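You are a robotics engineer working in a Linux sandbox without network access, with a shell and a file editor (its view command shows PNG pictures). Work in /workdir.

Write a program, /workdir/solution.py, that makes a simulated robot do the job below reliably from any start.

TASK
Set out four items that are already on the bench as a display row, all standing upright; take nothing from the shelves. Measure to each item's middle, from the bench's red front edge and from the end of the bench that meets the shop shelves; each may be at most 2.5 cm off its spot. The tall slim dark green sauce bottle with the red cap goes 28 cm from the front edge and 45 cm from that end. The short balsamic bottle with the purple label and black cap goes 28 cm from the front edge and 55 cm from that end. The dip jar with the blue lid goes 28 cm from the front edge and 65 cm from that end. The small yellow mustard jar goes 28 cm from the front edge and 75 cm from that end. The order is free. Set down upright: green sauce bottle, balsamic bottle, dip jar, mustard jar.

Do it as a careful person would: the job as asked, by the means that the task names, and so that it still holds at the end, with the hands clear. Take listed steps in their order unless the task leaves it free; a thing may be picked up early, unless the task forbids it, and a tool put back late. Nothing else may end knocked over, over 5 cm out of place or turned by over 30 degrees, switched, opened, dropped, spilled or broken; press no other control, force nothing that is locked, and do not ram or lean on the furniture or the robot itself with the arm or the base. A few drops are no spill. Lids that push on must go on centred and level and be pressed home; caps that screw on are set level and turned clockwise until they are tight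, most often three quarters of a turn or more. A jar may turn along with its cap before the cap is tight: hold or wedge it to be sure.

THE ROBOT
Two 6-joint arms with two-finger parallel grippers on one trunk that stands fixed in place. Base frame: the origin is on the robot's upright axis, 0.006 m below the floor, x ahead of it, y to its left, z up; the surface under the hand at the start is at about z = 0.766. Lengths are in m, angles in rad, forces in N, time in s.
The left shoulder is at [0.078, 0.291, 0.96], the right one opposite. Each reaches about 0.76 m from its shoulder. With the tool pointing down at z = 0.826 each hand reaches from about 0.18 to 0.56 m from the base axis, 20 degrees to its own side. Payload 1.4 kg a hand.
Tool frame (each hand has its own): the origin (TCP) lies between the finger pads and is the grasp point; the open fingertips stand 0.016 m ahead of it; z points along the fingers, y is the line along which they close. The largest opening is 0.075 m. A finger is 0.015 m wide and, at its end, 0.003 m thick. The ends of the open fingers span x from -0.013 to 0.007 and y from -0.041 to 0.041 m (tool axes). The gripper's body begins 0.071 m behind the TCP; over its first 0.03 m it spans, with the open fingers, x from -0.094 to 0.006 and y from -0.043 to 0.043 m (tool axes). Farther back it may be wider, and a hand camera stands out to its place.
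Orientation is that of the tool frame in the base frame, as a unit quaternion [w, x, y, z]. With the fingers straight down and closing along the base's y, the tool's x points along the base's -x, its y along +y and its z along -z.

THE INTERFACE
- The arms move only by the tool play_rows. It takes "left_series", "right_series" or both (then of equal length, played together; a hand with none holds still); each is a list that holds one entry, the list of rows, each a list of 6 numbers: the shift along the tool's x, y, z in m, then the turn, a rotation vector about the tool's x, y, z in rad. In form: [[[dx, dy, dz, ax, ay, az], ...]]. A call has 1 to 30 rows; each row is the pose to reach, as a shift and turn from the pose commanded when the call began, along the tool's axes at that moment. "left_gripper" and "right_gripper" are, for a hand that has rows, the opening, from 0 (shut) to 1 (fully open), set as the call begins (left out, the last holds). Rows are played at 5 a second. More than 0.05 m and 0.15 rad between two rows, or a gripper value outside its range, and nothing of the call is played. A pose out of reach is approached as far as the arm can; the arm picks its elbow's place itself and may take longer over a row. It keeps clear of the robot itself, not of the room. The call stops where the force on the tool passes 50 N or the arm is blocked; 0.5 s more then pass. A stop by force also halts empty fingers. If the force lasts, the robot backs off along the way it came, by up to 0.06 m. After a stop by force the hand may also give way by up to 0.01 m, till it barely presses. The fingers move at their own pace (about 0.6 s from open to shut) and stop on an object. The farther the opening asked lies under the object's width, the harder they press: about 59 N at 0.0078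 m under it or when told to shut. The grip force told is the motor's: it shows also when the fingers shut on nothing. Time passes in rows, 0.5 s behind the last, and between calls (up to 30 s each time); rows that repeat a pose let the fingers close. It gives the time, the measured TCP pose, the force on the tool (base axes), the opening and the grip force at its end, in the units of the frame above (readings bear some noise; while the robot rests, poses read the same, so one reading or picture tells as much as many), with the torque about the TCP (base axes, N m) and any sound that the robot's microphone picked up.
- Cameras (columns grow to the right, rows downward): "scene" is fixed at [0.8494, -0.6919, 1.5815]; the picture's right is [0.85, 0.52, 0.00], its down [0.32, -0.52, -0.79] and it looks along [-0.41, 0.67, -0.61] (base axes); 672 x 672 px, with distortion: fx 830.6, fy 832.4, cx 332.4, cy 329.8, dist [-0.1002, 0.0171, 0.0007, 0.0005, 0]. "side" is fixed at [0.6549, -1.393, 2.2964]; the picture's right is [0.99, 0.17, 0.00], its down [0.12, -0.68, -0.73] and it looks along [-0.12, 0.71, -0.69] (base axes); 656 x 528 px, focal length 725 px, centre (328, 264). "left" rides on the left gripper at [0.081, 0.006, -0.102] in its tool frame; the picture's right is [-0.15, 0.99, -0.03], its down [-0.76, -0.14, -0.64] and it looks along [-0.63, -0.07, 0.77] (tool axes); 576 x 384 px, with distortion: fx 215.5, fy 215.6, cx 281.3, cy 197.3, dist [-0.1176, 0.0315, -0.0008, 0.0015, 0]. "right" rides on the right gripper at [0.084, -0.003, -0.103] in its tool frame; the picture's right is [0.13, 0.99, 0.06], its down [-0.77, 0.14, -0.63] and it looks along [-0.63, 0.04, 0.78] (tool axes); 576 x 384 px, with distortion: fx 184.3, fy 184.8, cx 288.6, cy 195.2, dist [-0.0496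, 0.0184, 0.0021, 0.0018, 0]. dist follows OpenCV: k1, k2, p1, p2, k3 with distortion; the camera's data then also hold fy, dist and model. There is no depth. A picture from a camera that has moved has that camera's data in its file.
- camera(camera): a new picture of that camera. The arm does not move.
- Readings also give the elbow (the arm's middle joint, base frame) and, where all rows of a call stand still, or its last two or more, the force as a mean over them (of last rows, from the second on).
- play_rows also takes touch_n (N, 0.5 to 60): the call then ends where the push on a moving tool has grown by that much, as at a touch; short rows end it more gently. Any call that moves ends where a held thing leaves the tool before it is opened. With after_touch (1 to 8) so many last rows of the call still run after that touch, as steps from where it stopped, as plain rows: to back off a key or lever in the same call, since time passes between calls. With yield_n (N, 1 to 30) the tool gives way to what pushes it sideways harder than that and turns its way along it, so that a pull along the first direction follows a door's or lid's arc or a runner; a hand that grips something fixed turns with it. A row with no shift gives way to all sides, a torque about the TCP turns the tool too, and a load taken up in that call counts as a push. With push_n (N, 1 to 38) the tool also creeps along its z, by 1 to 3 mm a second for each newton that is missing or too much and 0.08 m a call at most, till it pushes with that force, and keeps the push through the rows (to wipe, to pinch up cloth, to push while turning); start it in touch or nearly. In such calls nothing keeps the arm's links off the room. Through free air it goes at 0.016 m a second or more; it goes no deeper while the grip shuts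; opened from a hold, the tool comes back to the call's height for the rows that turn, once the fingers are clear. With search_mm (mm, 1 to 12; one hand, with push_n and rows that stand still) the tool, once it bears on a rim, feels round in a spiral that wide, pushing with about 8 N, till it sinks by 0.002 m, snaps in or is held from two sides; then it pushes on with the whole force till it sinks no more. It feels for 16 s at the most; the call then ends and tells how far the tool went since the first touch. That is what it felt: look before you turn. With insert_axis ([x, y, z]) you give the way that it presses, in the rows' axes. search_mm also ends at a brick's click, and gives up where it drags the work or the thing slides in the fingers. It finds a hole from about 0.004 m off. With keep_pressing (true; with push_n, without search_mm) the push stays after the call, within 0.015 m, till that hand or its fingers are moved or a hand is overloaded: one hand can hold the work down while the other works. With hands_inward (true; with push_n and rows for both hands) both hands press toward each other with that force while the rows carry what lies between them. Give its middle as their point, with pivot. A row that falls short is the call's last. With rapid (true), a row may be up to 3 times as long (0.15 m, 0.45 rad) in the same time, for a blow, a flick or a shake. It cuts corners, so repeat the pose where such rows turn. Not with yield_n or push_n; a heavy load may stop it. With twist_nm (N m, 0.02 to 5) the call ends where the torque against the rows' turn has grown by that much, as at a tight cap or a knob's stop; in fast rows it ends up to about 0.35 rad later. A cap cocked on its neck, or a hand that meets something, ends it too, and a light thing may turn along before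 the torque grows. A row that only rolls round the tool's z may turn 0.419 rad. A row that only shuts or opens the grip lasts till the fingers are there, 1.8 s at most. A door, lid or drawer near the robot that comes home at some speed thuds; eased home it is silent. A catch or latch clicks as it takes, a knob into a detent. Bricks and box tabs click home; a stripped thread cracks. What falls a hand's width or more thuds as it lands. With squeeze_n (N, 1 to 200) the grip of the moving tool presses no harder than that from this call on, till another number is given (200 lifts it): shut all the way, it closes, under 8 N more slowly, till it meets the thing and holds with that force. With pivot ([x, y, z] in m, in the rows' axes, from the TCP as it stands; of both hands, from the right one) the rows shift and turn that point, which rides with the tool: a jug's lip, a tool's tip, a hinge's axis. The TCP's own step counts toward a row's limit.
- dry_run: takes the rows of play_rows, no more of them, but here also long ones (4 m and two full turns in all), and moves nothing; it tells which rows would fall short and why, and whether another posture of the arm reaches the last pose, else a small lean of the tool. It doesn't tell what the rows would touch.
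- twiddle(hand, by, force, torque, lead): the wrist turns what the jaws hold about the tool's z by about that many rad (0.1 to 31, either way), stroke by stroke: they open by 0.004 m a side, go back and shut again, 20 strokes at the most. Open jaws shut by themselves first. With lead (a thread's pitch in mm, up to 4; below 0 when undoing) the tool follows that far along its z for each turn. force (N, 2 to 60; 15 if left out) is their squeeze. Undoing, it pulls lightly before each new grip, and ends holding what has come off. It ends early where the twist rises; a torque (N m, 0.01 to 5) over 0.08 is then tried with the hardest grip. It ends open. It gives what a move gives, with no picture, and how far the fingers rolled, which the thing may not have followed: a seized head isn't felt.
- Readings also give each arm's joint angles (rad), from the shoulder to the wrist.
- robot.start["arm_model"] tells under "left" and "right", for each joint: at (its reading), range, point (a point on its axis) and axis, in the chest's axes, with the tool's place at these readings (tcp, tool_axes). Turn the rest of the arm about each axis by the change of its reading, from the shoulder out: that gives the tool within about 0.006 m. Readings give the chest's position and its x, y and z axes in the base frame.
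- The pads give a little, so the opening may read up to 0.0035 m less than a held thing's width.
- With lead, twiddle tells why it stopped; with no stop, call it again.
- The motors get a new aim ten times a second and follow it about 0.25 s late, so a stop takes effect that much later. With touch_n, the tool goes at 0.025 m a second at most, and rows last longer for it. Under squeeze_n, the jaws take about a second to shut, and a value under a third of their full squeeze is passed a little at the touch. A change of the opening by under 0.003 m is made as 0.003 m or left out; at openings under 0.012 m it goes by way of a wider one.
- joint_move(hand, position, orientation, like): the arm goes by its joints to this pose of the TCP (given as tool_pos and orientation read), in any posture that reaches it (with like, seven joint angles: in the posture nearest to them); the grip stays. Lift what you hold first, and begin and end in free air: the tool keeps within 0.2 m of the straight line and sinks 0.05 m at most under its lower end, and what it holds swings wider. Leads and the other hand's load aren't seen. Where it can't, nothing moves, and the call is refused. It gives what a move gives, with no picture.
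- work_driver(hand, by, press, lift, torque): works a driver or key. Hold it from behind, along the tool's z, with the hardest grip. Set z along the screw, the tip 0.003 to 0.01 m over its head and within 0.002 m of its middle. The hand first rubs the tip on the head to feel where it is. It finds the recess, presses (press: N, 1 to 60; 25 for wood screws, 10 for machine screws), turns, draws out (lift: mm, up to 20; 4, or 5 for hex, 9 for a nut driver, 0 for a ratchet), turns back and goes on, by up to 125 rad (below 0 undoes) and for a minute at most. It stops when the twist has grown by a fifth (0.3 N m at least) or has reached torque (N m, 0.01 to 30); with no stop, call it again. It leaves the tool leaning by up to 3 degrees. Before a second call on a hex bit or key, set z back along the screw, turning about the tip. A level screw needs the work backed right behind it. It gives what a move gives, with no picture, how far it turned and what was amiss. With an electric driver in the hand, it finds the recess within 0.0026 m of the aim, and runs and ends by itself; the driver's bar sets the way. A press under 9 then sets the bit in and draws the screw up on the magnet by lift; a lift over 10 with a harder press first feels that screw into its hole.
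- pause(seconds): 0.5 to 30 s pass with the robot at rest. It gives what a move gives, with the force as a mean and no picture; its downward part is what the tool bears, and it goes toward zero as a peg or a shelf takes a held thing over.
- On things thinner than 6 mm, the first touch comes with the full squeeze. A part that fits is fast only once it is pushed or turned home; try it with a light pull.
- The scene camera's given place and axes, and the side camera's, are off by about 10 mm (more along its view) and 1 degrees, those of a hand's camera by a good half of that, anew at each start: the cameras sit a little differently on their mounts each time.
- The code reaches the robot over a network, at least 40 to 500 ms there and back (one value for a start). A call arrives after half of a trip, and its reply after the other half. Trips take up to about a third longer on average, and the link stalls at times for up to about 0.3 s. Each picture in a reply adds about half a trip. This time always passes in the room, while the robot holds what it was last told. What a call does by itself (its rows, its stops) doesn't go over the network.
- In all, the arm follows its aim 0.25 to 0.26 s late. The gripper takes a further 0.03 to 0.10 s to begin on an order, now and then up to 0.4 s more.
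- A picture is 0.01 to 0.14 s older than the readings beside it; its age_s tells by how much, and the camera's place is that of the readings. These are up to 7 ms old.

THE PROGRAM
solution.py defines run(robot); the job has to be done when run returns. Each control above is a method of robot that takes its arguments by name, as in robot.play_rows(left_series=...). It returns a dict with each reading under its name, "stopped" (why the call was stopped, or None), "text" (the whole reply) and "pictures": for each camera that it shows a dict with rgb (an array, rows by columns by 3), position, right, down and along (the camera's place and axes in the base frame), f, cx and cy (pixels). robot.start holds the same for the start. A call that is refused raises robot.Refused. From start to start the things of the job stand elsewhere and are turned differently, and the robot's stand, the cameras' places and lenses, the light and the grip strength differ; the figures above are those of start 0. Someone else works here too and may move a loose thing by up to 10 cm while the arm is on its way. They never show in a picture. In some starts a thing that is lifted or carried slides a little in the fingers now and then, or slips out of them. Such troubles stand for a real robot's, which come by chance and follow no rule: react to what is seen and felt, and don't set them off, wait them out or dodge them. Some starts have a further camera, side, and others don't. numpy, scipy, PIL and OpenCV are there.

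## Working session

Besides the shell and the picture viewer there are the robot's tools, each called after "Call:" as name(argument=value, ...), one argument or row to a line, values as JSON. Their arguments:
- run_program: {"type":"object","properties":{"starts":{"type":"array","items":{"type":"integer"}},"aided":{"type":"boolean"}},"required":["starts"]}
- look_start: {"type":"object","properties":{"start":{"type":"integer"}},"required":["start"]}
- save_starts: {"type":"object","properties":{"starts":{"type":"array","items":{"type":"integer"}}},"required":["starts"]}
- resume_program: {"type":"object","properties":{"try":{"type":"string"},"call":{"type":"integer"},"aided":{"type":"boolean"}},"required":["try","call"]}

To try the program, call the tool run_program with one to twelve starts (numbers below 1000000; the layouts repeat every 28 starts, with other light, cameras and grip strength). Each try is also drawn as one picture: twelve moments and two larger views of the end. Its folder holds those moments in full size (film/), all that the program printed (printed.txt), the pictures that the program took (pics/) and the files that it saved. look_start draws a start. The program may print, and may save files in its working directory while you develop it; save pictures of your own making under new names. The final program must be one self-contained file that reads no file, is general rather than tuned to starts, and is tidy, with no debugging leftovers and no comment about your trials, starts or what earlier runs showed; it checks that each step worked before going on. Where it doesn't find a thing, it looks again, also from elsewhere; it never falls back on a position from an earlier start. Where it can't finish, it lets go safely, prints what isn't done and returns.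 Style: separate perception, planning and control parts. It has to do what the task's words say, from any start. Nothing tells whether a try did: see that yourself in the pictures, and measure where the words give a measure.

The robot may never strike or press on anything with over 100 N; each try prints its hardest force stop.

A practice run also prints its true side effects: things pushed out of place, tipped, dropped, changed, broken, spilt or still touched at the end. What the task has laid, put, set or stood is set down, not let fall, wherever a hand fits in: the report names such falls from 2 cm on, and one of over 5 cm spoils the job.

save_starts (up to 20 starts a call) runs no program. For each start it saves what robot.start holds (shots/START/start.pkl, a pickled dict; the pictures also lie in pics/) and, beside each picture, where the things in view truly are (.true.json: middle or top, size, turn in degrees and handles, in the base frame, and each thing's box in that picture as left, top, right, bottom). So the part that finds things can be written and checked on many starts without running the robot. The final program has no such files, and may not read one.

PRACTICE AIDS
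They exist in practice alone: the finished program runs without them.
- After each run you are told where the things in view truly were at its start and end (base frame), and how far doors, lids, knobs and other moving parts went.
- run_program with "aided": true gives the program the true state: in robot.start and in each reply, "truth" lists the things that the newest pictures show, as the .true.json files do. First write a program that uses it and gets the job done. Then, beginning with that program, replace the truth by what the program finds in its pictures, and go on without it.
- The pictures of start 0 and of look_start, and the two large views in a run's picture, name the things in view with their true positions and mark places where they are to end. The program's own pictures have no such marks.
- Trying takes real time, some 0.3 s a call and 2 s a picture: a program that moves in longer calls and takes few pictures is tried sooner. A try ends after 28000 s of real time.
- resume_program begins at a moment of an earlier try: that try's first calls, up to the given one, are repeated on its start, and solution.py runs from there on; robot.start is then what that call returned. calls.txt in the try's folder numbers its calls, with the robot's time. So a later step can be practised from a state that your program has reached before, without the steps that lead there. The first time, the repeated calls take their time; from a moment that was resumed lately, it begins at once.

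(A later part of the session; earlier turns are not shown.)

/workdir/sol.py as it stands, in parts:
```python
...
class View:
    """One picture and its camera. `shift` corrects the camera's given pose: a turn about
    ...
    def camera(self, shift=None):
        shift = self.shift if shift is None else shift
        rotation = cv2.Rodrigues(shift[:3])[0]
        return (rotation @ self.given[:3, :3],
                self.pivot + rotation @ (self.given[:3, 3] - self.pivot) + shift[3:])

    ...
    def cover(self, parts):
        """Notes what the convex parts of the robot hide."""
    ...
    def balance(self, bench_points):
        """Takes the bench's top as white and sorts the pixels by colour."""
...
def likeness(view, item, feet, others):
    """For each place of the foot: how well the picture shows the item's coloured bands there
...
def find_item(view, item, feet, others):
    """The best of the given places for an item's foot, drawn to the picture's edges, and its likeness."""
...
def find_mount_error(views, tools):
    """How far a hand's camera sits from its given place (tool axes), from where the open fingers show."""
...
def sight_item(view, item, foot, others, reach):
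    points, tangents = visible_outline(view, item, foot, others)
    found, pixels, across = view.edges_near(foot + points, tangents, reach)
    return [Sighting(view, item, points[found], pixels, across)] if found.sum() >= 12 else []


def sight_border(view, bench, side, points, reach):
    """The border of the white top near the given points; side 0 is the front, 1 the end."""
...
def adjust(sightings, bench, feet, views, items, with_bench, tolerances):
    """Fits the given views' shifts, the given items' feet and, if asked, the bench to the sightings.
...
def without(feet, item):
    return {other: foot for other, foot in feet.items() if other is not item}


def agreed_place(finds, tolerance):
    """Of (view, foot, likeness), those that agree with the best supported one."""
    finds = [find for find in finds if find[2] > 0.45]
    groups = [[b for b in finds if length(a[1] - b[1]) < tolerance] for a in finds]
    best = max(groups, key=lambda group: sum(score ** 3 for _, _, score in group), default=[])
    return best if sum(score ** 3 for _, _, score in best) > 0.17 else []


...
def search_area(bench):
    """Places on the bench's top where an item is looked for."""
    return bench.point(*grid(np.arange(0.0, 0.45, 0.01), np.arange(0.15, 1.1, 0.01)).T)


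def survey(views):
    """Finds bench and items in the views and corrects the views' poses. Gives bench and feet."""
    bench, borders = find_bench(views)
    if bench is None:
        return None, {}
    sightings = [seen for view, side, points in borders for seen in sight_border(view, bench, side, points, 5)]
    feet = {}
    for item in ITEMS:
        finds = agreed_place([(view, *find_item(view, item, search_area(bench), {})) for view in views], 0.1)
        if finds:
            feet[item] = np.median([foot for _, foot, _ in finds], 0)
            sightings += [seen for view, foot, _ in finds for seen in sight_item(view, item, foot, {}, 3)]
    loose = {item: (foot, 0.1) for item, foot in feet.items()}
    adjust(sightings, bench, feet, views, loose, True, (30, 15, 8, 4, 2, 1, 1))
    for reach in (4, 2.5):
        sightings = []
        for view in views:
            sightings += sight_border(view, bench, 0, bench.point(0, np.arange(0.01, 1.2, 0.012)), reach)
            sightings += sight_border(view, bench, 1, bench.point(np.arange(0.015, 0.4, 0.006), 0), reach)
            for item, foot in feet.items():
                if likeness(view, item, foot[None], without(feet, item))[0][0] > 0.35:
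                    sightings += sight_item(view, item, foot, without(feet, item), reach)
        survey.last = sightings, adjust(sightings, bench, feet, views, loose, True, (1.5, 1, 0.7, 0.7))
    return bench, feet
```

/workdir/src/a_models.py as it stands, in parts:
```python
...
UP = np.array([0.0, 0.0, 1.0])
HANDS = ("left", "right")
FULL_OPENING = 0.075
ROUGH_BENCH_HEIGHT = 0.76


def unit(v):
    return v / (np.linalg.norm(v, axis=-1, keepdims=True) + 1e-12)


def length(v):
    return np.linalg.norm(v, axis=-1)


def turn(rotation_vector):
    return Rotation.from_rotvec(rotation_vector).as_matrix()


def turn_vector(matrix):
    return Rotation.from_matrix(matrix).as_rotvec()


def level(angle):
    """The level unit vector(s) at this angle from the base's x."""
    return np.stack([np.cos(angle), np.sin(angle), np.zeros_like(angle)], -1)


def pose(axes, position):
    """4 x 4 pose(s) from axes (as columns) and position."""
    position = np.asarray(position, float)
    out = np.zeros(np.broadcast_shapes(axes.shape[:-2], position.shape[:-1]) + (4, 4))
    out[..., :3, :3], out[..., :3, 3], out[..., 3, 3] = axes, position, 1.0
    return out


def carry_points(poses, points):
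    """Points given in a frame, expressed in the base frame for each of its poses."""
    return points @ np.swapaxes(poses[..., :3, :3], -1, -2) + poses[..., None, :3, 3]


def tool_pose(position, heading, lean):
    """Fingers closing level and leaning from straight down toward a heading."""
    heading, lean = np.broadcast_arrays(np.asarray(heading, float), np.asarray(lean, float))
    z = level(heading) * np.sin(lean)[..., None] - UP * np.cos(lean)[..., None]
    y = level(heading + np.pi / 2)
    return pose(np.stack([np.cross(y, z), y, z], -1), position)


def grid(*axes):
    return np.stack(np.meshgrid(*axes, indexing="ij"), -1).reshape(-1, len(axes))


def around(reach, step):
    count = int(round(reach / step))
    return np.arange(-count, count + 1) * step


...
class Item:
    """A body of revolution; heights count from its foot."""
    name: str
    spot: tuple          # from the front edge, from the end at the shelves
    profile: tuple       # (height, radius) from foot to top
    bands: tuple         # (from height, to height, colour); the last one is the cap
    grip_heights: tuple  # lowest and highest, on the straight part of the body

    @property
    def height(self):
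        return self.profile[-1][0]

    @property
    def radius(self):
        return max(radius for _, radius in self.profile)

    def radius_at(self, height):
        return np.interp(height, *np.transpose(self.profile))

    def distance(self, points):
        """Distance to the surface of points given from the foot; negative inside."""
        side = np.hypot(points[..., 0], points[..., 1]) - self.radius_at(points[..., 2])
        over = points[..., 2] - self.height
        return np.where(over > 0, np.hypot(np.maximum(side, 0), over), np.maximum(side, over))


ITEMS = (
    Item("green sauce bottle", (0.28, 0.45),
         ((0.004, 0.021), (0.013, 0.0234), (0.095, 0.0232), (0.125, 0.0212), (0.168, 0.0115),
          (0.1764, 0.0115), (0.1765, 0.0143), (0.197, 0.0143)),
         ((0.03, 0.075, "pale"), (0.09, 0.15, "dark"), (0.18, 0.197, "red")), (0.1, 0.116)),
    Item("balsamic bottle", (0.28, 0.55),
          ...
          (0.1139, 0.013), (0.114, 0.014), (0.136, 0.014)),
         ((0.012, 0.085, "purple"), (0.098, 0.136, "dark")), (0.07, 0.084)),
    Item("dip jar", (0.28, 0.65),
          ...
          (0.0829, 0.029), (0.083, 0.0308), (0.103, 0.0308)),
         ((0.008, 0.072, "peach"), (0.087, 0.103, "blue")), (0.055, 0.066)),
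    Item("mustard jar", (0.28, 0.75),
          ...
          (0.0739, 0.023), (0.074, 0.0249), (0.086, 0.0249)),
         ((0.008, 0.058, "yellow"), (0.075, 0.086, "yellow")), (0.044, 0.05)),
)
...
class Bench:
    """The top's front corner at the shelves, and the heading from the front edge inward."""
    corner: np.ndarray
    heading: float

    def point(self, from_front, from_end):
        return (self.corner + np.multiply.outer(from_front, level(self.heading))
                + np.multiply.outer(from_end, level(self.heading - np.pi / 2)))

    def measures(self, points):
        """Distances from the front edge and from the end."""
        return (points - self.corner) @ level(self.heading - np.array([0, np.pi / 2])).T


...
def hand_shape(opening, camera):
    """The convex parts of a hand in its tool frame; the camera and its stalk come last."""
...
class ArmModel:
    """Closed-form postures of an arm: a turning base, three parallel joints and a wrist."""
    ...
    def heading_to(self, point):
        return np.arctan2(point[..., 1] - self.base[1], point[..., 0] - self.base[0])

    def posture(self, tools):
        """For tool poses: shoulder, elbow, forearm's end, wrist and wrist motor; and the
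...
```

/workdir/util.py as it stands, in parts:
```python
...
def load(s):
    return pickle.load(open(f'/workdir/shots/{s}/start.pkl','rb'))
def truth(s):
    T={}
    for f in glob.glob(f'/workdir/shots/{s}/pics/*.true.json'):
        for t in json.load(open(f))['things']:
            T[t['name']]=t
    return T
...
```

View /workdir/pics/a.png

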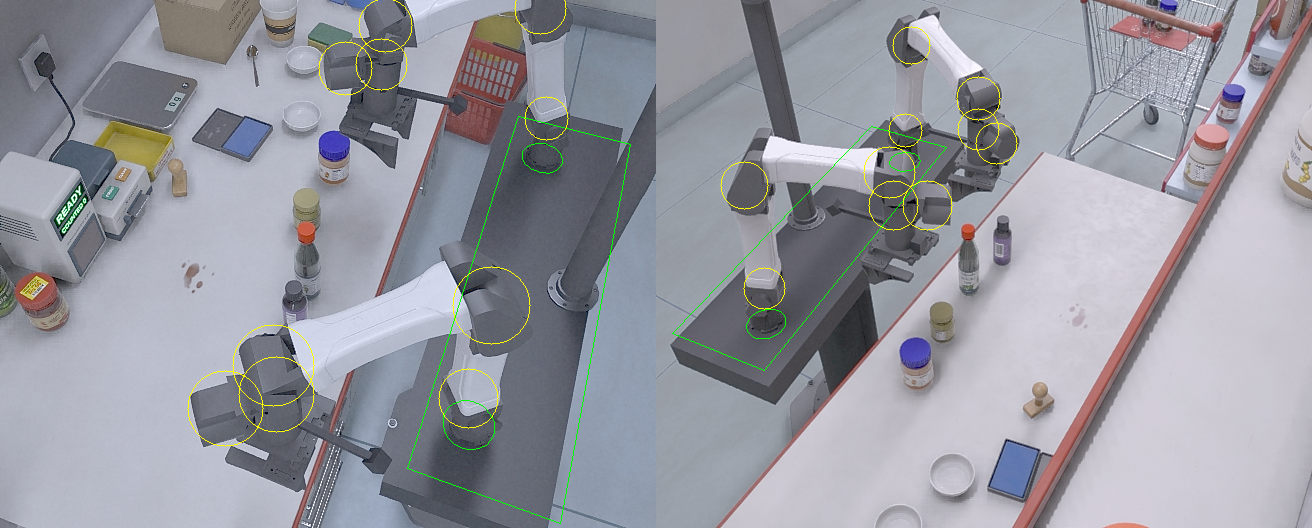

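```bash
cd /workdir; python3 - <<'E'
a=open('src/a_models.py').read()
a=a.replace('grip_heights: tuple  # lowest and highest, on the straight part of the body','grip_zones: tuple    # (from height, to height) where the sides are straight; the best first')
a=a.replace('(0.1, 0.116)),','\n         ((0.1, 0.116), (0.184, 0.185))),').replace('(0.07, 0.084)),','\n         ((0.07, 0.086), (0.121, 0.122))),').replace('(0.055, 0.066)),','\n         ((0.055, 0.066),)),').replace('(0.044, 0.05)),','\n         ((0.046, 0.052),)),').replace(', \n',',\n')
a=a.replace('ROUGH_BENCH_HEIGHT = 0.76\n','ROUGH_BENCH_HEIGHT = 0.76\nRED_EDGE_WIDTH = 0.008\n')
a=a.replace('''    """The top's front corner at the shelves, and''','''    """The white top's front corner at the shelves, and''')
a=a.replace('''    def measures(self, points):''','''    def spot(self, item):
        return self.point(item.spot[0] - RED_EDGE_WIDTH, item.spot[1])

    def measures(self, points):''')
open('src/a_models.py','w').write(a)
b=open('src/b_perception.py').read()
b=b.replace('''    @property
    def eye(self):''','''    def fix(self, shift):
        """Takes a known correction as final."""
        self.given, self.spread = pose(*self.camera(shift)), np.full(6, 1e-6)

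    def as_read(self, true_pose):
        """Where a pose lies in the uncorrected frame of this view's readings."""
        return self.given @ np.linalg.inv(pose(*self.camera())) @ true_pose

    @property
    def eye(self):''')
i=b.index('def survey')
b=b[:i]+'''def survey(views, known_bench=None):
    """Finds the items, and the bench unless it is known, and corrects the views' poses.
    Gives the bench (None if not found) and the feet of the items seen standing."""
    rough, borders = find_bench(views)
    bench = known_bench or rough
    if bench is None:
        return None, {}
    sightings = [seen for view, side, points in borders for seen in sight_border(view, bench, side, points, 5)]
    feet = {}
    for item in ITEMS:
        finds = agreed_place([(view, *find_item(view, item, search_area(bench), {})) for view in views], 0.1)
        if finds:
            feet[item] = np.median([foot for _, foot, _ in finds], 0)
            sightings += [seen for view, foot, _ in finds for seen in sight_item(view, item, foot, {}, 3)]
    loose = {item: (foot, 0.1) for item, foot in feet.items()}
    adjust(sightings, bench, feet, views, loose, bench is rough, (30, 15, 8, 4, 2, 1, 1))
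    for reach in (4, 2.5):
        sightings = []
        for view in views:
            sightings += sight_border(view, bench, 0, bench.point(0, np.arange(0.01, 1.2, 0.012)), reach)
            sightings += sight_border(view, bench, 1, bench.point(np.arange(0.015, 0.4, 0.006), 0), reach)
            for item, foot in feet.items():
                if likeness(view, item, foot[None], without(feet, item))[0][0] > 0.35:
                    sightings += sight_item(view, item, foot, without(feet, item), reach)
        survey.last = sightings, adjust(sightings, bench, feet, views, loose, bench is rough, (1.5, 1, 0.7, 0.7))
    return bench, feet


def look_closely(view, item, bench, feet):
    """An item's pose (foot and upright axis) in the frame of the hand's readings, from that
    hand's camera; None if it doesn't stand near its known place."""
    others = without(feet, item)
    foot, score = find_item(view, item, feet[item] + grid(around(0.04, 0.004), around(0.04, 0.004), [0]), others)
    trace("close", item.name, "score", score, "off", foot - feet[item])
    if score < 0.4:
        return None
    found = {item: foot}
    for reach in (6, 4, 2.5):
        sightings = sight_item(view, item, found[item], others, reach)
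        if not sightings:
            return None
        off = adjust(sightings, bench, found, [view], {item: (feet[item], 0.01)}, False, (reach / 2, reach / 3, 1))
    trace("   fit", np.mean(np.abs(off[0]) < 1.2), len(off[0]), np.degrees(view.shift[:3]), view.shift[3:], found[item] - feet[item])
    return view.as_read(pose(np.eye(3), found[item]))


def anything_moved(views, bench, feet):
    """Whether a corrected view clearly shows an item away from its known place."""
    for view, (item, foot) in itertools.product(views, feet.items()):
        others = without(feet, item)
        place, score = find_item(view, item, search_area(bench), others)
        if length(place - foot) > 0.02 and score > max(0.5, likeness(view, item, foot[None], others)[0][0] + 0.15):
            return True
    return False
'''
open('src/b_perception.py','w').write(b)
E
cat > src/c_planning.py <<'E'


# ============================================================================
# Planning
# ============================================================================

LEANS = np.radians([25, 35, 45, 55, 65, 72])
SWIVELS = np.radians(around(60, 10))
FINGER_DEPTH = 0.048      # how far an item may reach in behind the TCP
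STAND_OFF = 0.1           # from where the hand goes in, and to where it draws back
LIFTS = (0.016, 0.05, 0.12, 0.22)
LEAST_CLEARANCE = 0.004
AMPLE_CLEARANCE = 0.04
IMPOSSIBLE = 1000.0
DECK_FRONT, DECK_BELOW_SHOULDER = 0.168, 0.09

# Per hand: x, y, height over the bench, heading and lean in degrees. The hands rest at the first.
LOOKOUTS = (
    {"left": (0.27, 0.45, 0.27, -5, 8), "right": (0.27, -0.36, 0.27, 20, 10)},
    {"left": (0.29, 0.2, 0.28, 0, 8), "right": (0.29, -0.12, 0.28, 10, 8)},
    {"left": (0.34, 0.36, 0.29, -40, 22), "right": (0.34, -0.26, 0.29, 45, 22)},
    {"left": (0.33, 0.5, 0.28, 15, 10), "right": (0.3, 0.0, 0.28, 25, 15)},
)


def lookout_pose(lookout, hand, bench_height):
    x, y, height, heading, lean = lookout[hand]
    return tool_pose([x, y, bench_height + height], *np.radians([heading, lean]))


def densify(poses, step, angle):
    """The way through the poses in short steps, without the first pose."""
    steps = []
    for start, end in zip(poses[:-1], poses[1:]):
        move, rotation = end[:3, 3] - start[:3, 3], turn_vector(end[:3, :3] @ start[:3, :3].T)
        count = int(max(length(move) / step, length(rotation) / angle)) + 1
        shares = np.arange(1, count + 1)[:, None] / count
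        steps.append(pose(turn(shares * rotation) @ start[:3, :3], start[:3, 3] + shares * move))
    return np.concatenate(steps)


def risk(clearance, slack):
    """The cost of passing things this closely with this little left to the joints' limits."""
    cost = (np.maximum(AMPLE_CLEARANCE - clearance, 0) / 0.01) ** 2 + (np.maximum(0.25 - slack, 0) / 0.12) ** 2
    return np.where((clearance < LEAST_CLEARANCE) | (slack < 0.03), IMPOSSIBLE, cost)


@dataclass(frozen=True)
class Grip:
    item: Item
    hand: str
    lean: float
    height: float
    cost: float

    def tool(self, foot, heading, back=0.0):
        """The tool's pose on the item standing at `foot`, or that far back on its way in."""
        way_in = tool_pose(foot, heading, min(self.lean, np.radians(40)))[..., :3, 2]
        return tool_pose(foot + self.height * UP - np.asarray(back)[..., None] * way_in, heading, self.lean)


def grips(item):
    """All grips that leave room for the item's top under the gripper's body."""
    for hand, lean, (rank, (low, high)) in itertools.product(HANDS, LEANS, enumerate(item.grip_zones)):
        room = (FINGER_DEPTH - item.radius_at(item.height) * np.sin(lean)) / np.cos(lean)
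        height = max(low, item.height - room)
        if height <= high:
            yield Grip(item, hand, lean, height, 8 * rank + 2 * (lean - np.radians(35)) ** 2)


@dataclass
class Transfer:
    """One item's move: the heading at the pick, and the places and headings it is carried through."""
    grip: Grip
    feet: np.ndarray
    headings: np.ndarray
    lift: float


class Planner:
    def __init__(self, models, cameras, bench):
        self.models, self.bench = models, bench
        self.shapes = {hand: np.vstack(hand_shape(FULL_OPENING, cameras[hand])) for hand in HANDS}
        self.rests = {hand: lookout_pose(LOOKOUTS[0], hand, bench.corner[2]) for hand in HANDS}
        self.known = {}

    def room_to_item(self, hand, tools, item, foot):
        joints = self.models[hand].posture(tools)[0]
        points = carry_points(tools, self.shapes[hand])
        return np.minimum(item.distance(points - foot).min(-1),
                          item.distance(joints - foot).min(-1) - ArmModel.LINK_RADIUS)

    def room_to_fixtures(self, hand, tools):
        """Clearance to the bench, the robot's deck and shoulder and the resting hand; and the joints' slack."""
        model = self.models[hand]
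        points = carry_points(tools, self.shapes[hand])
        deck = np.maximum(points[..., 0] - DECK_FRONT, points[..., 2] - model.base[2] + DECK_BELOW_SHOULDER)
        shoulder = length((points - model.base)[..., :2]) - 0.06
        resting = self.rests[HANDS[hand == "left"]][:2, 3]
        room = [points[..., 2] - self.bench.corner[2] + 0.005, deck, shoulder, length(points[..., :2] - resting) - 0.17]
        return np.min(room, (0, -1)), model.posture(tools)[1]

    def room(self, hand, tools, feet):
        room, slack = self.room_to_fixtures(hand, tools)
        for item, foot in feet.items():
            room = np.minimum(room, self.room_to_item(hand, tools, item, foot))
        return room, slack

    def stances(self, grip, foot, others):
        """The headings from which the hand may go to an item at `foot`, and their costs."""
        headings = self.models[grip.hand].heading_to(foot) + SWIVELS
        tools = grip.tool(foot, headings[:, None], np.linspace(0, STAND_OFF, 5))
        known = self.known.setdefault((grip, *foot), {})
        if not known:
            known[None] = [values.min(1) for values in self.room_to_fixtures(grip.hand, tools)]
        room, slack = known[None]
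        usable = risk(room, slack) < IMPOSSIBLE
        room = room.copy()
        for item, place in others.items() if usable.any() else ():
            if (item, *place) not in known:
                known[(item, *place)] = self.room_to_item(grip.hand, tools[usable], item, place).min(1)
            room[usable] = np.minimum(room[usable], known[(item, *place)])
        return headings, risk(room, slack) + 2 * SWIVELS ** 2

    def ranked_grips(self, item, target, feet):
        """(cost, grip) for moving an item to the target, the cheapest first."""
        others = without(feet, item)
        if any(length(target - foot) < item.radius + other.radius + 0.015 for other, foot in others.items()):
            return []
        costs = [(grip.cost + sum(self.stances(grip, foot, others)[1].min() for foot in (feet[item], target)), grip)
                 for grip in grips(item)]
        return sorted([pair for pair in costs if pair[0] < IMPOSSIBLE], key=lambda pair: pair[0])

    def move_cost(self, item, target, feet):
        ranked = self.ranked_grips(item, target, feet)
        return ranked[0][0] if ranked else IMPOSSIBLE

    def cost_beginning_with(self, item, pending, feet):
        """The cost of the best order of the pending items that begins with this one."""
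        target = self.bench.spot(item)
        rest, after = [other for other in pending if other is not item], {**feet, item: target}
        return self.move_cost(item, target, feet) + min(
            [self.cost_beginning_with(other, rest, after) for other in rest], default=0.0)

    def carry(self, grip, target, feet, lift):
        """The best way to carry an item at this height, by one point between; gives (cost, transfer)."""
        item, others = grip.item, without(feet, grip.item)
        ends = []
        for foot in (feet[item], target):
            headings, costs = self.stances(grip, foot, others)
            ends.append((headings[np.argmin(costs)], costs.min()))
        (first, first_cost), (last, last_cost) = ends
        detours = grid(around(0.12, 0.04), around(0.12, 0.04), [0], around(0.6, 0.3))
        start, end = np.append(feet[item], first), np.append(target, last)
        between = (start + end) / 2 + detours
        limits = np.max([self.bench.measures(feet[item]), (0.29, 0.85)], 0)
        between = between[(self.bench.measures(between[:, :3]) <= limits).all(1)]
        shares = np.linspace(0, 1, 9)[1:, None]
        ways = np.concatenate([start + shares * (between[:, None] - start),
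                               between[:, None] + shares * (end - between[:, None])], 1)
        room, slack = self.room(grip.hand, grip.tool(ways[..., :3] + lift * UP, ways[..., 3]), others)
        for other, foot in others.items():
            gap = length(ways[..., :2] - foot[:2]) - item.radius - other.radius
            room = np.minimum(room, np.maximum(gap + LEAST_CLEARANCE, lift - other.height))
        risks = risk(room, slack)
        scale = [1, 1, 1, 0.1]
        costs = risks.max(1) + 2 * risks.mean(1) + 8 * sum(length((between - at) * scale) for at in (start, end))
        way = np.array([start, between[np.argmin(costs)], end])
        return costs.min() + first_cost + last_cost + grip.cost, Transfer(grip, way[:, :3], way[:, 3], lift)

    def transfer(self, item, target, feet, lift):
        options = [self.carry(grip, target, feet, lift) for _, grip in self.ranked_grips(item, target, feet)[:3]]
        cost, best = min(options, key=lambda pair: pair[0], default=(IMPOSSIBLE, None))
        trace("plan", item.name, lift, cost, best and (best.grip.hand, np.degrees(best.grip.lean), best.grip.height, np.degrees(best.headings), self.bench.measures(best.feet).ravel()))
        return best if cost < IMPOSSIBLE else None

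    def moves_aside(self, pending, feet):
        """(item, free place) such that some item can go to its spot afterward, the cheapest first."""
        options = []
        for item in pending:
            for place in self.bench.point(*grid([0.11, 0.18], np.arange(0.36, 0.9, 0.07)).T):
                cost = self.move_cost(item, place, feet)
                if cost < IMPOSSIBLE:
                    cost += min(self.move_cost(other, self.bench.spot(other), {**feet, item: place})
                                for other in pending)
                if cost < IMPOSSIBLE:
                    options.append((cost, item, place))
        return [option[1:] for option in sorted(options, key=lambda option: option[0])[:4]]

    def moves_to_spots(self, pending, feet):
        order = sorted(pending, key=lambda item: self.cost_beginning_with(item, pending, feet))
        return [(item, self.bench.spot(item)) for item in order]

    def next_transfer(self, pending, feet):
        """The next move, carried as low as can be; an item is set aside only if none can go to its spot."""
        self.known = {}
        for list_moves in (self.moves_to_spots, self.moves_aside):
            for lift, (item, target) in itertools.product(LIFTS, list_moves(pending, feet)):
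                transfer = self.transfer(item, target, feet, lift)
                if transfer:
                    return transfer
        return None

    def way_to_rest(self, hand, tool, feet):
        """Poses that lead an empty hand from among the items up and to its rest."""
        lowest = carry_points(tool, self.shapes[hand])[:, 2].min()
        rise = max(self.bench.corner[2] + max(item.height for item in ITEMS) + 0.035 - lowest, 0.0)
        inward = -level(self.models[hand].heading_to(tool[:3, 3]))
        options = []
        for back, aside in itertools.product((0.0, 0.04, 0.08, -0.04), (0.0, 0.05, -0.05)):
            above = pose(tool[:3, :3], tool[:3, 3] + rise * UP + back * inward + aside * np.cross(UP, inward))
            way = [tool, above, self.rests[hand]]
            room, slack = self.room(hand, densify(way, 0.02, 0.15), feet)
            options.append((risk(room, slack).mean() + abs(back) + abs(aside), way))
        trace("way", min(o[0] for o in options))
        return min(options, key=lambda option: option[0])[1]
E
cat > src/d_control.py <<'E'


# ============================================================================
# Control
# ============================================================================

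SQUEEZE = 40.0
GOOD_ENOUGH = 0.013       # an item this close to its spot is left alone
ALLOWED = 0.025
MOST_MOVES = 16


class Setback(Exception):
    """A step didn't work out; the hand has to withdraw and the bench be looked at anew."""


class Arms:
    """Moves the hands and keeps their newest readings."""

    def __init__(self, robot):
        self.robot, self.readings = robot, robot.start
        self.models = {hand: ArmModel(robot.start, hand) for hand in HANDS}

    def tool(self, hand):
        w, x, y, z = self.readings[f"{hand}_orientation"]
        return pose(Rotation.from_quat([x, y, z, w]).as_matrix(), self.readings[f"{hand}_tool_pos"])

    def opening(self, hand):
        return self.readings[f"{hand}_gripper_width"]

    def play(self, rows, **options):
        """Plays each hand's rows; gives why the call was stopped, or None."""
        series = {f"{hand}_series": [np.asarray(values).tolist()] for hand, values in rows.items()}
        self.readings = self.robot.play_rows(**series, **options)
        return self.readings["stopped"]

    def follow(self, ways, step=0.035, **options):
        """Leads each hand through its poses; gives why that was stopped, or None. Rows count
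        from the measured pose, so that the joints' present sag is made up for."""
        steps = {hand: densify([self.tool(hand), *way], step, min(0.12, 5 * step)) for hand, way in ways.items()}
        count = max(map(len, steps.values())) + 1
        for first in range(0, count, 30):
            rows = {}
            for hand, poses in steps.items():
                origin = poses[min(first, len(poses)) - 1] if first else self.tool(hand)
                chosen = np.minimum(np.arange(first, min(first + 30, count)), len(poses) - 1)
                moves = np.linalg.inv(origin) @ poses[chosen]
                rows[hand] = np.hstack([moves[:, :3, 3], turn_vector(moves[:, :3, :3])])
            stopped = self.play(rows, **options)
            if stopped:
                return stopped
        if any(length(self.tool(hand)[:3, 3] - way[-1][:3, 3]) > 0.03 for hand, way in ways.items()):
            return "fell short"
        return None

    def move(self, hand, way, step=0.035, **options):
        stopped = self.follow({hand: way}, step, **options)
        trace("   moved", hand, "left over", (way[-1] - self.tool(hand))[:3, 3] * 1000, np.degrees(turn_vector(way[-1][:3, :3] @ self.tool(hand)[:3, :3].T)))
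        if stopped:
            raise Setback(f"the {hand} hand was stopped: {stopped}")

    def settle(self, hand, target, tolerance):
        """Takes out what the soft joints left of the way to the target; the tolerance is in tool axes."""
        for _ in range(3):
            if (np.abs((target - self.tool(hand))[:3, 3] @ target[:3, :3]) < tolerance).all():
                return
            self.move(hand, [target])

    def set_fingers(self, hand, opening, seconds):
        self.play({hand: np.zeros((round(5 * seconds), 6))}, squeeze_n=SQUEEZE,
                  **{f"{hand}_gripper": float(np.clip(opening / FULL_OPENING, 0, 1))})


class Cameras:
    """Takes pictures and turns them into views, with all corrections known so far."""

    def __init__(self, robot, arms):
        self.robot, self.arms = robot, arms
        pictures = robot.start["pictures"]
        self.fixed = [name for name in pictures if name not in HANDS]
        self.places = {hand: (pictures[hand]["position"] - arms.tool(hand)[:3, 3]) @ arms.tool(hand)[:3, :3]
                       for hand in HANDS}
        self.mount_errors = {hand: np.zeros(3) for hand in HANDS}
        self.shifts = {}

    def shoot(self, names):
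        """For each camera: its name, its picture and the hands' poses and openings."""
        hands = {hand: (self.arms.tool(hand), self.arms.opening(hand)) for hand in HANDS}
        return [(name, self.robot.camera(camera=name)["pictures"][name], hands) for name in names]

    def develop(self, name, picture, hands):
        if name in HANDS:
            tool = hands[name][0]
            view = View(picture, tool[:3, 3], tool[:3, :3] @ self.mount_errors[name])
        else:
            view = View(picture)
            if name in self.shifts:
                view.fix(self.shifts[name])
        ball = ArmModel.LINK_RADIUS * unit(grid(*[[-1, 0, 1]] * 3))
        parts = []
        for hand, (tool, opening) in hands.items():
            shape = hand_shape(opening, self.places[hand])
            parts += [carry_points(tool, part) for part in (shape[:-2] if hand == name else shape)]
            if hand != name:
                joints = self.arms.models[hand].posture(tool)[0]
                parts += [np.vstack([a + ball, b + ball]) for a, b in zip(joints, joints[1:])]
        view.cover(parts)
        view.balance(grid(np.arange(0.3, 0.66, 0.015), np.arange(-0.3, 0.55, 0.015), [ROUGH_BENCH_HEIGHT]))
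        return view

    def views(self, names):
        return [self.develop(*shot) for shot in self.shoot(names)]

    def calibrate(self, shots):
        """Corrects the cameras from shots with open fingers; gives the bench, or None."""
        for hand in HANDS:
            own = [shot for shot in shots if shot[0] == hand]
            self.mount_errors[hand] += find_mount_error([self.develop(*shot) for shot in own],
                                                        [hands[hand][0] for _, _, hands in own])
        views = [self.develop(*shot) for shot in shots]
        bench, feet = survey(views)
        if bench is not None:
            self.shifts = {shot[0]: view.shift for shot, view in zip(shots, views) if shot[0] in self.fixed}
        return bench, feet


class Job:
    def __init__(self, robot):
        self.arms = Arms(robot)
        self.cameras = Cameras(robot, self.arms)
        self.bench, self.planner, self.feet = None, None, {}

    def go_to_lookout(self, lookout):
        height = ROUGH_BENCH_HEIGHT if self.bench is None else self.bench.corner[2]
        ways = {}
        for hand in HANDS:
            tool, target = self.arms.tool(hand), lookout_pose(lookout, hand, height)
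            if length((target - tool)[:3, 3]) > 0.015:
                raised = pose(tool[:3, :3] @ turn([0, -0.1, 0]), np.append(tool[:2, 3], target[2, 3]))
                ways[hand] = [raised, target] if tool[2, 3] < target[2, 3] - 0.03 else [target]
        if ways:
            self.arms.follow(ways, **{f"{hand}_gripper": 1.0 for hand in ways})

    def find_bench(self):
        """Looks from at least two places until the bench is found and the cameras are corrected."""
        shots = []
        for count, lookout in enumerate((LOOKOUTS[1], LOOKOUTS[0], *LOOKOUTS[2:])):
            self.go_to_lookout(lookout)
            shots += self.cameras.shoot([*HANDS, *self.cameras.fixed] if count == 1 else HANDS)
            if count:
                self.bench, self.feet = self.cameras.calibrate(shots)
            if self.bench is not None:
                self.planner = Planner(self.arms.models, self.cameras.places, self.bench)
                break
        self.go_to_lookout(LOOKOUTS[0])

    def find_items(self):
        """Looks from one place after another until all items are seen standing."""
        views = []
        for lookout in LOOKOUTS:
            self.go_to_lookout(lookout)
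            views += self.cameras.views([*HANDS, *self.cameras.fixed])
            self.feet = survey(views, self.bench)[1]
            if len(self.feet) == len(ITEMS):
                break
        self.go_to_lookout(LOOKOUTS[0])

    def misses(self):
        return {item: length((foot - self.bench.spot(item))[:2]) for item, foot in self.feet.items()}

    def aim(self, grip):
        """The item's pose as the hand has to be told it, from that hand's camera."""
        seen = look_closely(self.cameras.views([grip.hand])[0], grip.item, self.bench, self.feet)
        if seen is None or length(carry_points(seen, grip.height * UP[None])[0, :2] - self.feet[grip.item][:2]) > 0.03:
            raise Setback(f"the {grip.item.name} is not where it was")
        return seen

    def check_nothing_moved(self):
        if anything_moved(self.cameras.views(self.cameras.fixed), self.bench, self.feet):
            raise Setback("something was moved")

    def holds(self, grip):
        return abs(self.arms.opening(grip.hand) - 2 * grip.item.radius_at(grip.height)) < 0.008

    def pick(self, transfer):
        """Goes to the item in stages, looking before each, and grips it."""
        grip, heading, arms = transfer.grip, transfer.headings[0], self.arms
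        hand, origin = grip.hand, np.zeros(3)
        near, above, _ = self.planner.way_to_rest(hand, grip.tool(transfer.feet[0], heading, STAND_OFF), self.feet)
        arms.move(hand, [above])
        self.check_nothing_moved()
        arms.move(hand, [near], 0.025)
        self.check_nothing_moved()
        seen = self.aim(grip)
        self.way_out = [near]
        arms.move(hand, [seen @ grip.tool(origin, heading, 0.05)], 0.015)
        seen = self.aim(grip)
        arms.settle(hand, seen @ grip.tool(origin, heading, 0.047), (0.008, 0.002, 0.01))
        target = seen @ grip.tool(origin, heading)
        self.way_out = [arms.tool(hand), near]
        arms.move(hand, [target], 0.01)
        arms.settle(hand, target, (0.004, 0.0025, 0.004))
        arms.set_fingers(hand, 0.0, 1.2)
        if not self.holds(grip):
            raise Setback(f"the fingers missed the {grip.item.name}")
        return seen

    def place(self, transfer, seen):
        grip, arms = transfer.grip, self.arms
        hand = grip.hand
        start = arms.tool(hand)
        way = [pose(turn((heading - transfer.headings[0]) * UP) @ start[:3, :3], np.append(foot[:2], start[2, 3] + transfer.lift))
               for foot, heading in zip([start[:3, 3], *transfer.feet[1:]], transfer.headings)]
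        self.way_out = None
        arms.move(hand, way[:1], 0.008)
        arms.settle(hand, way[0], 0.004)
        self.cameras.shoot([hand])
        arms.move(hand, way[1:2], 0.015)
        arms.move(hand, way[2:], 0.015)
        arms.settle(hand, way[2], 0.003)
        self.cameras.shoot([hand, *self.cameras.fixed])
        down = pose(way[2][:3, :3], way[2][:3, 3] - (transfer.lift + 0.015) * UP)
        arms.follow({hand: [down]}, 0.003, touch_n=4)
        trace("   down", (arms.tool(hand) - start)[2, 3])

    def withdraw(self, grip):
        arms, hand = self.arms, grip.hand
        if arms.opening(hand) < FULL_OPENING - 0.003:
            arms.set_fingers(hand, arms.opening(hand) + 0.006, 0.6)
            arms.set_fingers(hand, FULL_OPENING, 0.6)
        way = self.way_out
        if way is None:
            tool = arms.tool(hand)
            way = [tool @ np.linalg.inv(grip.tool(np.zeros(3), 0.0)) @ grip.tool(np.zeros(3), 0.0, STAND_OFF)]
            self.feet[grip.item] = np.append(tool[:2, 3], self.bench.corner[2])
        if way:
            arms.follow({hand: way}, 0.012)
        arms.follow({hand: self.planner.way_to_rest(hand, arms.tool(hand), self.feet)[1:]})

    def work(self):
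        self.find_bench()
        if self.bench is None:
            return
        if len(self.feet) < len(ITEMS):
            self.find_items()
        for _ in range(MOST_MOVES):
            trace("state", self.bench, self.feet)
            pending = [item for item, miss in self.misses().items() if miss > GOOD_ENOUGH]
            transfer = self.planner.next_transfer(pending, self.feet)
            if transfer is None:
                return
            self.way_out = []
            try:
                self.place(transfer, self.pick(transfer))
            except Setback as setback:
                print(f"Looking again, since {setback}.")
            self.withdraw(transfer.grip)
            self.find_items()


def run(robot):
    job = Job(robot)
    job.work()
    print({item.name: round(miss, 4) for item, miss in job.misses().items()})
E
cat > src/z_debug.py <<'E'


# ---- development only ----
import pickle
np.set_printoptions(precision=3, suppress=True, linewidth=220)
NAMES = ['green chilli sauce bottle', 'balsamic bottle', 'burger dip jar', 'mustard jar']
CAPS = ['green chilli sauce cap', 'balsamic cap', 'burger dip lid', 'mustard lid']
_LINES = []
QUIET = [False]
NO_SIDE = False


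def trace(*a):
    if a[0] == 'state':
        a = ('state', a[1].corner, round(np.degrees(a[1].heading), 2), *[f[:2] for f in a[2].values()], 'bench', *[a[1].measures(f) for f in a[2].values()])
    line = ' '.join('%.3f' % x if isinstance(x, (float, np.floating)) else str(x) for x in a)
    _LINES.append(line)
    if not QUIET[0]: print(line)


class _Spy:
    def __init__(self, robot):
        self.r, self.start, self.Refused = robot, robot.start, robot.Refused
        if NO_SIDE:
            self.start = dict(self.start, pictures={k: v for k, v in self.start['pictures'].items() if k != 'side'})
        self.log = [('start', {}, self.start)]
        self.last = {}

    def __getattr__(self, name):
        def call(**kw):
            r = getattr(self.r, name)(**kw)
            keep = dict(r, pictures={c: {k: v for k, v in p.items() if k != 'rgb'} for c, p in r.get('pictures', {}).items()})
            for c, p in r.get('pictures', {}).items():
                keep['pictures'][c]['jpg'] = cv2.imencode('.jpg', p['rgb'], [cv2.IMWRITE_JPEG_QUALITY, 96, cv2.IMWRITE_JPEG_SAMPLING_FACTOR, cv2.IMWRITE_JPEG_SAMPLING_FACTOR_444])[1]
            self.log.append((name, kw, keep))
            n = len(self.log) - 1
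            if name == 'camera':
                trace('#%d' % n, 'camera', kw['camera'])
            else:
                hs = [h for h in HANDS if h + '_series' in kw] or HANDS
                extra = [l for l in r['text'].split('\n') if not l.startswith(('t:', 'left_', 'right_', 'chest', 'left joints', 'right joints'))]
                trace('#%d' % n, 't', r['t'], {k: round(v, 2) for k, v in kw.items() if isinstance(v, (int, float))}, *[x for h in hs for x in (h, len(kw.get(h + '_series', [[]])[0]), r[h + '_tool_pos'], 'F', r.get(h + '_mean force', r[h + '_force']), 'w', str(r[h + '_gripper_width']), str(r[h + '_finger_force']))], 'STOP ' + str(r['stopped']) if r['stopped'] else '', *extra)
            T = {t['name']: t for t in r.get('truth', [])}
            for a, c in zip(NAMES, CAPS):
                if a in T and (T[a]['centre'], T[a]['tilt']) != self.last.get(a):
                    self.last[a] = (T[a]['centre'], T[a]['tilt'])
                    trace('      TRUE', a, T[a]['centre'], 'tilt', T[a]['tilt'], 'foot', T[a]['foot_top_z'][0], 'cap', T.get(c, {}).get('centre'))
            return r
        return call


_run = run


def run(robot):
    import builtins
    QUIET[0] = True
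    spy = _Spy(robot)
    def tee(*a):
        _LINES.append('PRINT ' + ' '.join(map(str, a))); builtins.print(*a)
    globals()['print'] = tee
    try:
        _run(spy)
    finally:
        pickle.dump(spy.log, open('log.pkl', 'wb'))
        open('trace.txt', 'w').write('\n'.join(_LINES) + '\n')
E
cat > build.sh <<'E'
cd /workdir; cat src/[a-d]_*.py src/z_debug.py > sol.py; cp sol.py solution.py
E
sh build.sh; cat > t5.py <<'E'
from t3 import *
def true_bench(top,yaw):
    b=Bench(np.array(top,float),np.radians(yaw+90)); b.corner=b.point(-.5175,-.797); return b
if __name__=='__main__':
  for s in [int(x) for x in sys.argv[1:]] or range(28):
    d=load(s);T=truth(s); b=T.get('stocking bench')
    if not b: continue
    bench=true_bench(b['top'],b['yaw'])
    feet={it:np.array([*T[n]['centre'][:2],b['top'][2]]) for it,n in zip(ITEMS,NAMES)}
    P=Planner({h:ArmModel(d,h) for h in HANDS},{h:(.082,0,-.102) for h in HANDS},bench)
    if s==0:
        print(len(P.shapes['left']),[[P.room(h,lookout_pose(l,h,.77),{}) for h in HANDS] for l in LOOKOUTS])
    pend=list(ITEMS); QUIET[0]=True; out=''; t=time.time()
    while pend:
        tr=P.next_transfer(pend,feet)
        if tr is None: out+=' NONE'; break
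        g=tr.grip; oth=without(feet,g.item)
        rm=[]
        for k in (0,2):
            feet[g.item]=tr.feet[k]
            r1,s1=P.room(g.hand,g.tool(tr.feet[k],tr.headings[k],np.linspace(0,.1,11)),oth)
            r2,s2=P.room(g.hand,densify(P.way_to_rest(g.hand,g.tool(tr.feet[k],tr.headings[k],.1),feet),.01,.1),feet)
            rm+=[r1.min(),r2.min()]; sl=min(s1.min(),s2.min(),sl if k else 9)
        r3,s3=P.room(g.hand,densify(g.tool(tr.feet+tr.lift*UP,tr.headings),.01,.1),oth)
        out+=' | %s %s %d g%d%s c%s s%.2f'%(g.item.name[:3],g.hand[0],np.degrees(g.lean),g.height*1000,'' if tr.lift<.02 else ' LIFT%.2f'%tr.lift,','.join('%d'%min(99,1000*x) for x in rm+[r3.min()]),min(sl,s3.min()))
        if length(tr.feet[2]-bench.spot(g.item))<.001: pend.remove(g.item)
    print(s,out,'%.0fs'%(time.time()-t))
E
python3 t5.py
```

```text
460 [[(np.float64(0.10937157318575297), np.float64(0.07373026957940865)), (np.float64(0.06383669591367976), np.float64(0.09214693821395992))], [(np.float64(0.07569191672023434), np.float64(0.05246914547359971)), (np.float64(0.12117462266796558), np.float64(0.03570139777154102))], [(np.float64(0.15366752833782563), np.float64(0.11099037130570255)), (np.float64(0.11389971782613903), np.float64(0.19280178093532752))], [(np.float64(0.15369943803728264), np.float64(0.034685138025742246)), (np.float64(0.16212634668247086), np.float64(0.05281876203522007))]]
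0  | dip r 25 g64 c44,49,47,50,39 s0.11 | bal l 45 g82 c39,51,36,53,38 s0.09 | gre l 65 g114 c45,37,41,46,37 s0.09 | mus r 35 g46 c33,46,33,51,37 s0.11 6s
1  | gre r 65 g114 c40,39,46,46,42 s0.13 | bal r 55 g72 c42,34,30,49,30 s0.13 | dip r 35 g65 c44,49,37,49,32 s0.13 | mus r 45 g46 c34,38,34,52,36 s0.13 7s
3  | dip r 25 g64 c39,49,43,49,29 s0.16 | mus r 35 g46 c33,40,33,51,37 s0.16 | bal l 45 g82 c41,46,49,49,37 s0.15 | gre l 65 g114 c51,46,41,46,39 s0.15 6s
4  | dip r 35 g65 c34,49,25,29,25 s0.14 | bal l 45 g82 c41,45,38,53,38 s0.12 | gre l 65 g114 c47,35,41,46,41 s0.12 | mus r 45 g46 c34,52,34,52,35 s0.14 7s
5  | gre r 65 g114 c42,46,44,46,36 s0.11 | mus l 45 g46 c34,52,34,52,35 s0.09 | bal r 55 g72 c42,36,41,50,40 s0.11 | dip r 35 g65 c53,49,24,51,32 s0.11 7s
6  | dip r 25 g64 c39,36,47,50,38 s0.12 | bal l 45 g82 c36,52,37,53,38 s0.10 | gre l 65 g114 c36,39,41,46,38 s0.10 | mus r 35 g46 c33,37,33,51,38 s0.12 7s
7  | dip r 25 g64 c36,49,40,49,30 s0.13 | mus r 45 g46 c34,47,34,52,37 s0.13 | bal l 45 g82 c37,43,39,53,39 s0.12 | gre l 65 g114 c37,40,41,46,39 s0.12 7s
9  | bal l 45 g82 c39,38,41,43,43 s0.09 | dip r 35 g65 c35,43,37,49,38 s0.11 | gre l 65 g114 c47,35,41,46,40 s0.09 | mus r 45 g46 c34,45,34,52,36 s0.11 7s
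10  | gre r 65 g114 c51,40,47,46,40 s0.11 | bal r 45 g82 c43,47,41,53,31 s0.11 | dip r 35 g65 c35,48,34,49,40 s0.11 | mus r 35 g46 c33,42,33,51,38 s0.11 6s
11  | mus l 45 g46 c34,36,34,39,40 s0.15 | gre r 65 g114 c38,46,44,46,42 s0.17 | bal r 55 g72 c41,47,38,50,38 s0.17 | dip r 35 g65 c40,45,27,49,33 s0.17 7s
12  | mus r 45 g46 c33,39,32,45,22 s0.10 | gre r 65 g114 c60,41,46,44,40 s0.10 | bal r 55 g72 c32,40,39,48,35 s0.10 | dip r 35 g65 c41,36,28,49,37 s0.10 7s
13  | dip l 35 g65 c40,49,22,28,27 s0.08 | mus r 45 g46 c34,51,34,52,36 s0.10 | bal l 45 g82 c36,53,35,49,34 s0.08 | gre l 65 g114 c50,45,41,46,41 s0.08 6s
14  | dip l 25 g64 c51,43,40,41,37 s0.10 | gre l 65 g114 c30,44,31,46,34 s0.10 | bal l 45 g82 c38,45,19,53,21 s0.10 | mus r 45 g46 c34,40,34,52,34 s0.11 6s
16  | bal l 45 g82 c29,40,42,44,57 s0.12 | gre l 65 g114 c37,41,41,46,41 s0.12 | dip r 35 g65 c53,49,37,50,38 s0.14 | mus r 45 g46 c34,44,34,52,36 s0.14 6s
17  | dip r 25 g64 c40,49,38,49,25 s0.13 | bal l 45 g82 c48,52,35,53,36 s0.12 | gre l 65 g114 c37,38,41,46,38 s0.12 | mus r 45 g46 c33,36,34,52,36 s0.13 7s
18  | dip r 25 g64 c51,49,33,50,35 s0.12 | bal l 55 g72 c39,50,35,46,38 s0.10 | gre l 65 g114 c46,42,41,46,39 s0.10 | mus r 45 g46 c34,49,34,52,36 s0.12 7s
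19  | gre l 45 g184 c36,43,60,71,52 s0.10 | bal r 45 g82 c55,41,38,53,38 s0.11 | dip r 35 g65 c46,46,35,49,37 s0.11 | mus r 45 g46 c34,49,34,52,35 s0.11 6s
20  | dip r 25 g64 c37,47,51,49,39 s0.09 | bal l 45 g82 c34,37,38,53,38 s0.07 | gre l 65 g114 c51,39,41,46,38 s0.07 | mus r 35 g46 c33,48,33,51,37 s0.09 6s
21  | gre r 65 g114 c36,40,48,46,37 s0.12 | mus l 45 g46 c34,36,32,52,37 s0.10 | bal r 45 g82 c53,41,44,53,42 s0.12 | dip r 35 g65 c37,37,26,49,35 s0.12 6s
22  | gre l 35 g184 c43,42,77,71,58 s0.13 | bal r 45 g82 c56,35,57,53,25 s0.15 | dip r 35 g65 c48,49,39,49,38 s0.15 | mus r 35 g46 c33,38,33,51,35 s0.15 6s
23  | gre r 65 g114 c43,37,25,46,22 s0.16 | bal l 55 g72 c42,44,25,50,25 s0.15 | dip r 35 g65 c39,39,36,49,36 s0.17 | mus r 45 g46 c34,44,34,52,35 s0.17 6s
24  | bal l 45 g82 c26,53,39,39,46 s0.09 | gre l 65 g114 c37,42,41,46,40 s0.09 | dip r 45 g65 c38,49,38,49,35 s0.11 | mus r 45 g46 c34,40,34,52,35 s0.11 6s
25  | dip r 35 g65 c49,49,39,49,41 s0.15 | bal l 55 g72 c39,50,38,50,36 s0.13 | gre l 65 g114 c44,38,41,46,39 s0.13 | mus r 35 g46 c33,46,33,51,36 s0.15 6s
26  | bal l 45 g82 c38,43,37,39,43 s0.09 | dip r 35 g65 c53,49,31,51,37 s0.11 | gre l 65 g114 c34,41,41,46,37 s0.09 | mus r 45 g46 c34,47,34,52,37 s0.11 6s
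27  | gre r 65 g114 c48,34,53,46,40 s0.16 | bal r 55 g72 c35,46,42,50,30 s0.16 | dip r 35 g65 c44,44,35,49,38 s0.16 | mus r 45 g46 c34,45,34,52,34 s0.16 6s
```

Call:
run_program(
  starts=[0,5],
  aided=true,
)

```text
start 0: the program ran to its end; ended at 685 s after 514 calls; force stops 0; side effects: none; picture: runs/005_start0/film.png
truly, at the start (base frame, m): green chilli sauce bottle middle [0.412, 0.072, 0.863], turned -72.0 degrees; stocking bench top [0.769, -0.176, 0.766], turned -94.0 degrees; balsamic bottle middle [0.403, 0.243, 0.832], turned -102.0 degrees; burger dip jar middle [0.403, -0.167, 0.816], turned -30.0 degrees; mustard jar middle [0.41, -0.045, 0.807], turned -123.0 degrees; green chilli sauce cap middle [0.412, 0.072, 0.954], turned -72.0 degrees; burger dip lid middle [0.403, -0.167, 0.86], turned -30.0 degrees; balsamic cap middle [0.403, 0.243, 0.891], turned -102.0 degrees; mustard lid middle [0.41, -0.045, 0.846], turned -123.0 degrees; tasting dish middle [0.542, -0.331, 0.781], turned -125.0 degrees; rubber stamp middle [0.692, -0.102, 0.805], turned -133.0 degrees; ink pad middle [0.677, -0.239, 0.774], turned -72.0 degrees
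truly, at the end (base frame, m): green chilli sauce bottle middle [0.545, 0.198, 0.863], turned -83.0 degrees; stocking bench top [0.769, -0.176, 0.766], turned -94.0 degrees; balsamic bottle middle [0.524, 0.083, 0.832], turned -3.0 degrees; burger dip jar middle [0.531, -0.008, 0.816], turned 2.0 degrees; mustard jar middle [0.511, -0.112, 0.807], turned -107.0 degrees; green chilli sauce cap middle [0.545, 0.198, 0.954], turned -83.0 degrees; tasting dish middle [0.542, -0.331, 0.781], turned -125.0 degrees; mustard lid middle [0.511, -0.112, 0.846], turned -107.0 degrees; tasting dish middle [0.566, -0.469, 0.781], turned -64.0 degrees; sponge middle [0.536, -0.597, 0.782]
truly, parts that move: left stock cupboard door turns from 0 (shut) to 108 (open) degrees: 0 at the start, 0 to 0 on the way, 0 at the end; clear key slides from 0 (shut) to 3 (open) mm: -0 at the start, -0 to -0 on the way, -0 at the end; print key slides from 0 (shut) to 3 (open) mm: -0 at the start, -0 to -0 on the way, -0 at the end; label printer hood turns from 0 (shut) to 100 (open) degrees: -0 at the start, -0 to -0 on the way, -0 at the end; power switch slides from 0 (shut) to 10 (open) mm: 10 at the start, 10 to 10 on the way, 10 at the end; top drawer slides from 0 (shut) to 645 (open) mm: 0 at the start, 0 to 0 on the way, 0 at the end; second drawer slides from 0 (shut) to 645 (open) mm: 0 at the start, 0 to 0 on the way, 0 at the end
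{'green sauce bottle': np.float64(0.0058), 'balsamic bottle': np.float64(0.0182), 'dip jar': np.float64(0.0024), 'mustard jar': np.float64(0.0167)}

start 5: the program ran to its end; ended at 530 s after 406 calls; force stops 0; side effects: none; picture: runs/005_start5/film.png
truly, at the start (base frame, m): green chilli sauce bottle middle [0.405, 0.11, 0.864], turned 130.0 degrees; stocking bench top [0.807, -0.136, 0.767], turned -89.0 degrees; balsamic bottle middle [0.398, 0.189, 0.834], turned 74.0 degrees; burger dip jar middle [0.459, -0.18, 0.817], turned 109.0 degrees; mustard jar middle [0.464, -0.038, 0.809], turned -148.0 degrees; burger dip lid middle [0.459, -0.18, 0.862], turned 109.0 degrees; mustard lid middle [0.464, -0.038, 0.847], turned -148.0 degrees; green chilli sauce cap middle [0.405, 0.11, 0.955], turned 130.0 degrees; balsamic cap middle [0.398, 0.189, 0.893], turned 74.0 degrees; tasting dish middle [0.578, -0.301, 0.782], turned -50.0 degrees; ink pad middle [0.707, -0.213, 0.775], turned -96.0 degrees
truly, at the end (base frame, m): green chilli sauce bottle middle [0.544, 0.204, 0.864], turned 106.0 degrees; stocking bench top [0.807, -0.136, 0.767], turned -89.0 degrees; balsamic bottle middle [0.547, 0.104, 0.834], turned 81.0 degrees; burger dip jar middle [0.459, -0.18, 0.817], turned 109.0 degrees; mustard jar middle [0.553, -0.065, 0.809], turned -158.0 degrees; burger dip lid middle [0.459, -0.18, 0.862], turned 109.0 degrees; green chilli sauce cap middle [0.544, 0.204, 0.955], turned 106.0 degrees; tasting dish middle [0.578, -0.301, 0.782], turned -50.0 degrees; mustard lid middle [0.553, -0.065, 0.847], turned -158.0 degrees
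truly, parts that move: power switch slides from 0 (shut) to 10 (open) mm: 10 at the start, 10 to 10 on the way, 10 at the end; top drawer slides from 0 (shut) to 645 (open) mm: 0 at the start, 0 to 0 on the way, 0 at the end; print key slides from 0 (shut) to 3 (open) mm: -0 at the start, -0 to -0 on the way, -0 at the end; clear key slides from 0 (shut) to 3 (open) mm: -0 at the start, -0 to -0 on the way, -0 at the end; left stock cupboard door turns from 0 (shut) to 108 (open) degrees: 0 at the start, 0 to 0 on the way, 0 at the end; second drawer slides from 0 (shut) to 645 (open) mm: 0 at the start, 0 to 0 on the way, 0 at the end; label printer hood turns from 0 (shut) to 100 (open) degrees: -0 at the start, -0 to -0 on the way, -0 at the end
Looking again, since the balsamic bottle is not where it was.
Looking again, since the balsamic bottle is not where it was.
Looking again, since the balsamic bottle is not where it was.
Looking again, since the mustard jar is not where it was.
Looking again, since the mustard jar is not where it was.
Looking again, since the mustard jar is not where it was.
Looking again, since the mustard jar is not where it was.
{'green sauce bottle': np.float64(0.0125), 'balsamic bottle': np.float64(0.0117), 'dip jar': np.float64(0.2194), 'mustard jar': np.float64(0.0206)}
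```

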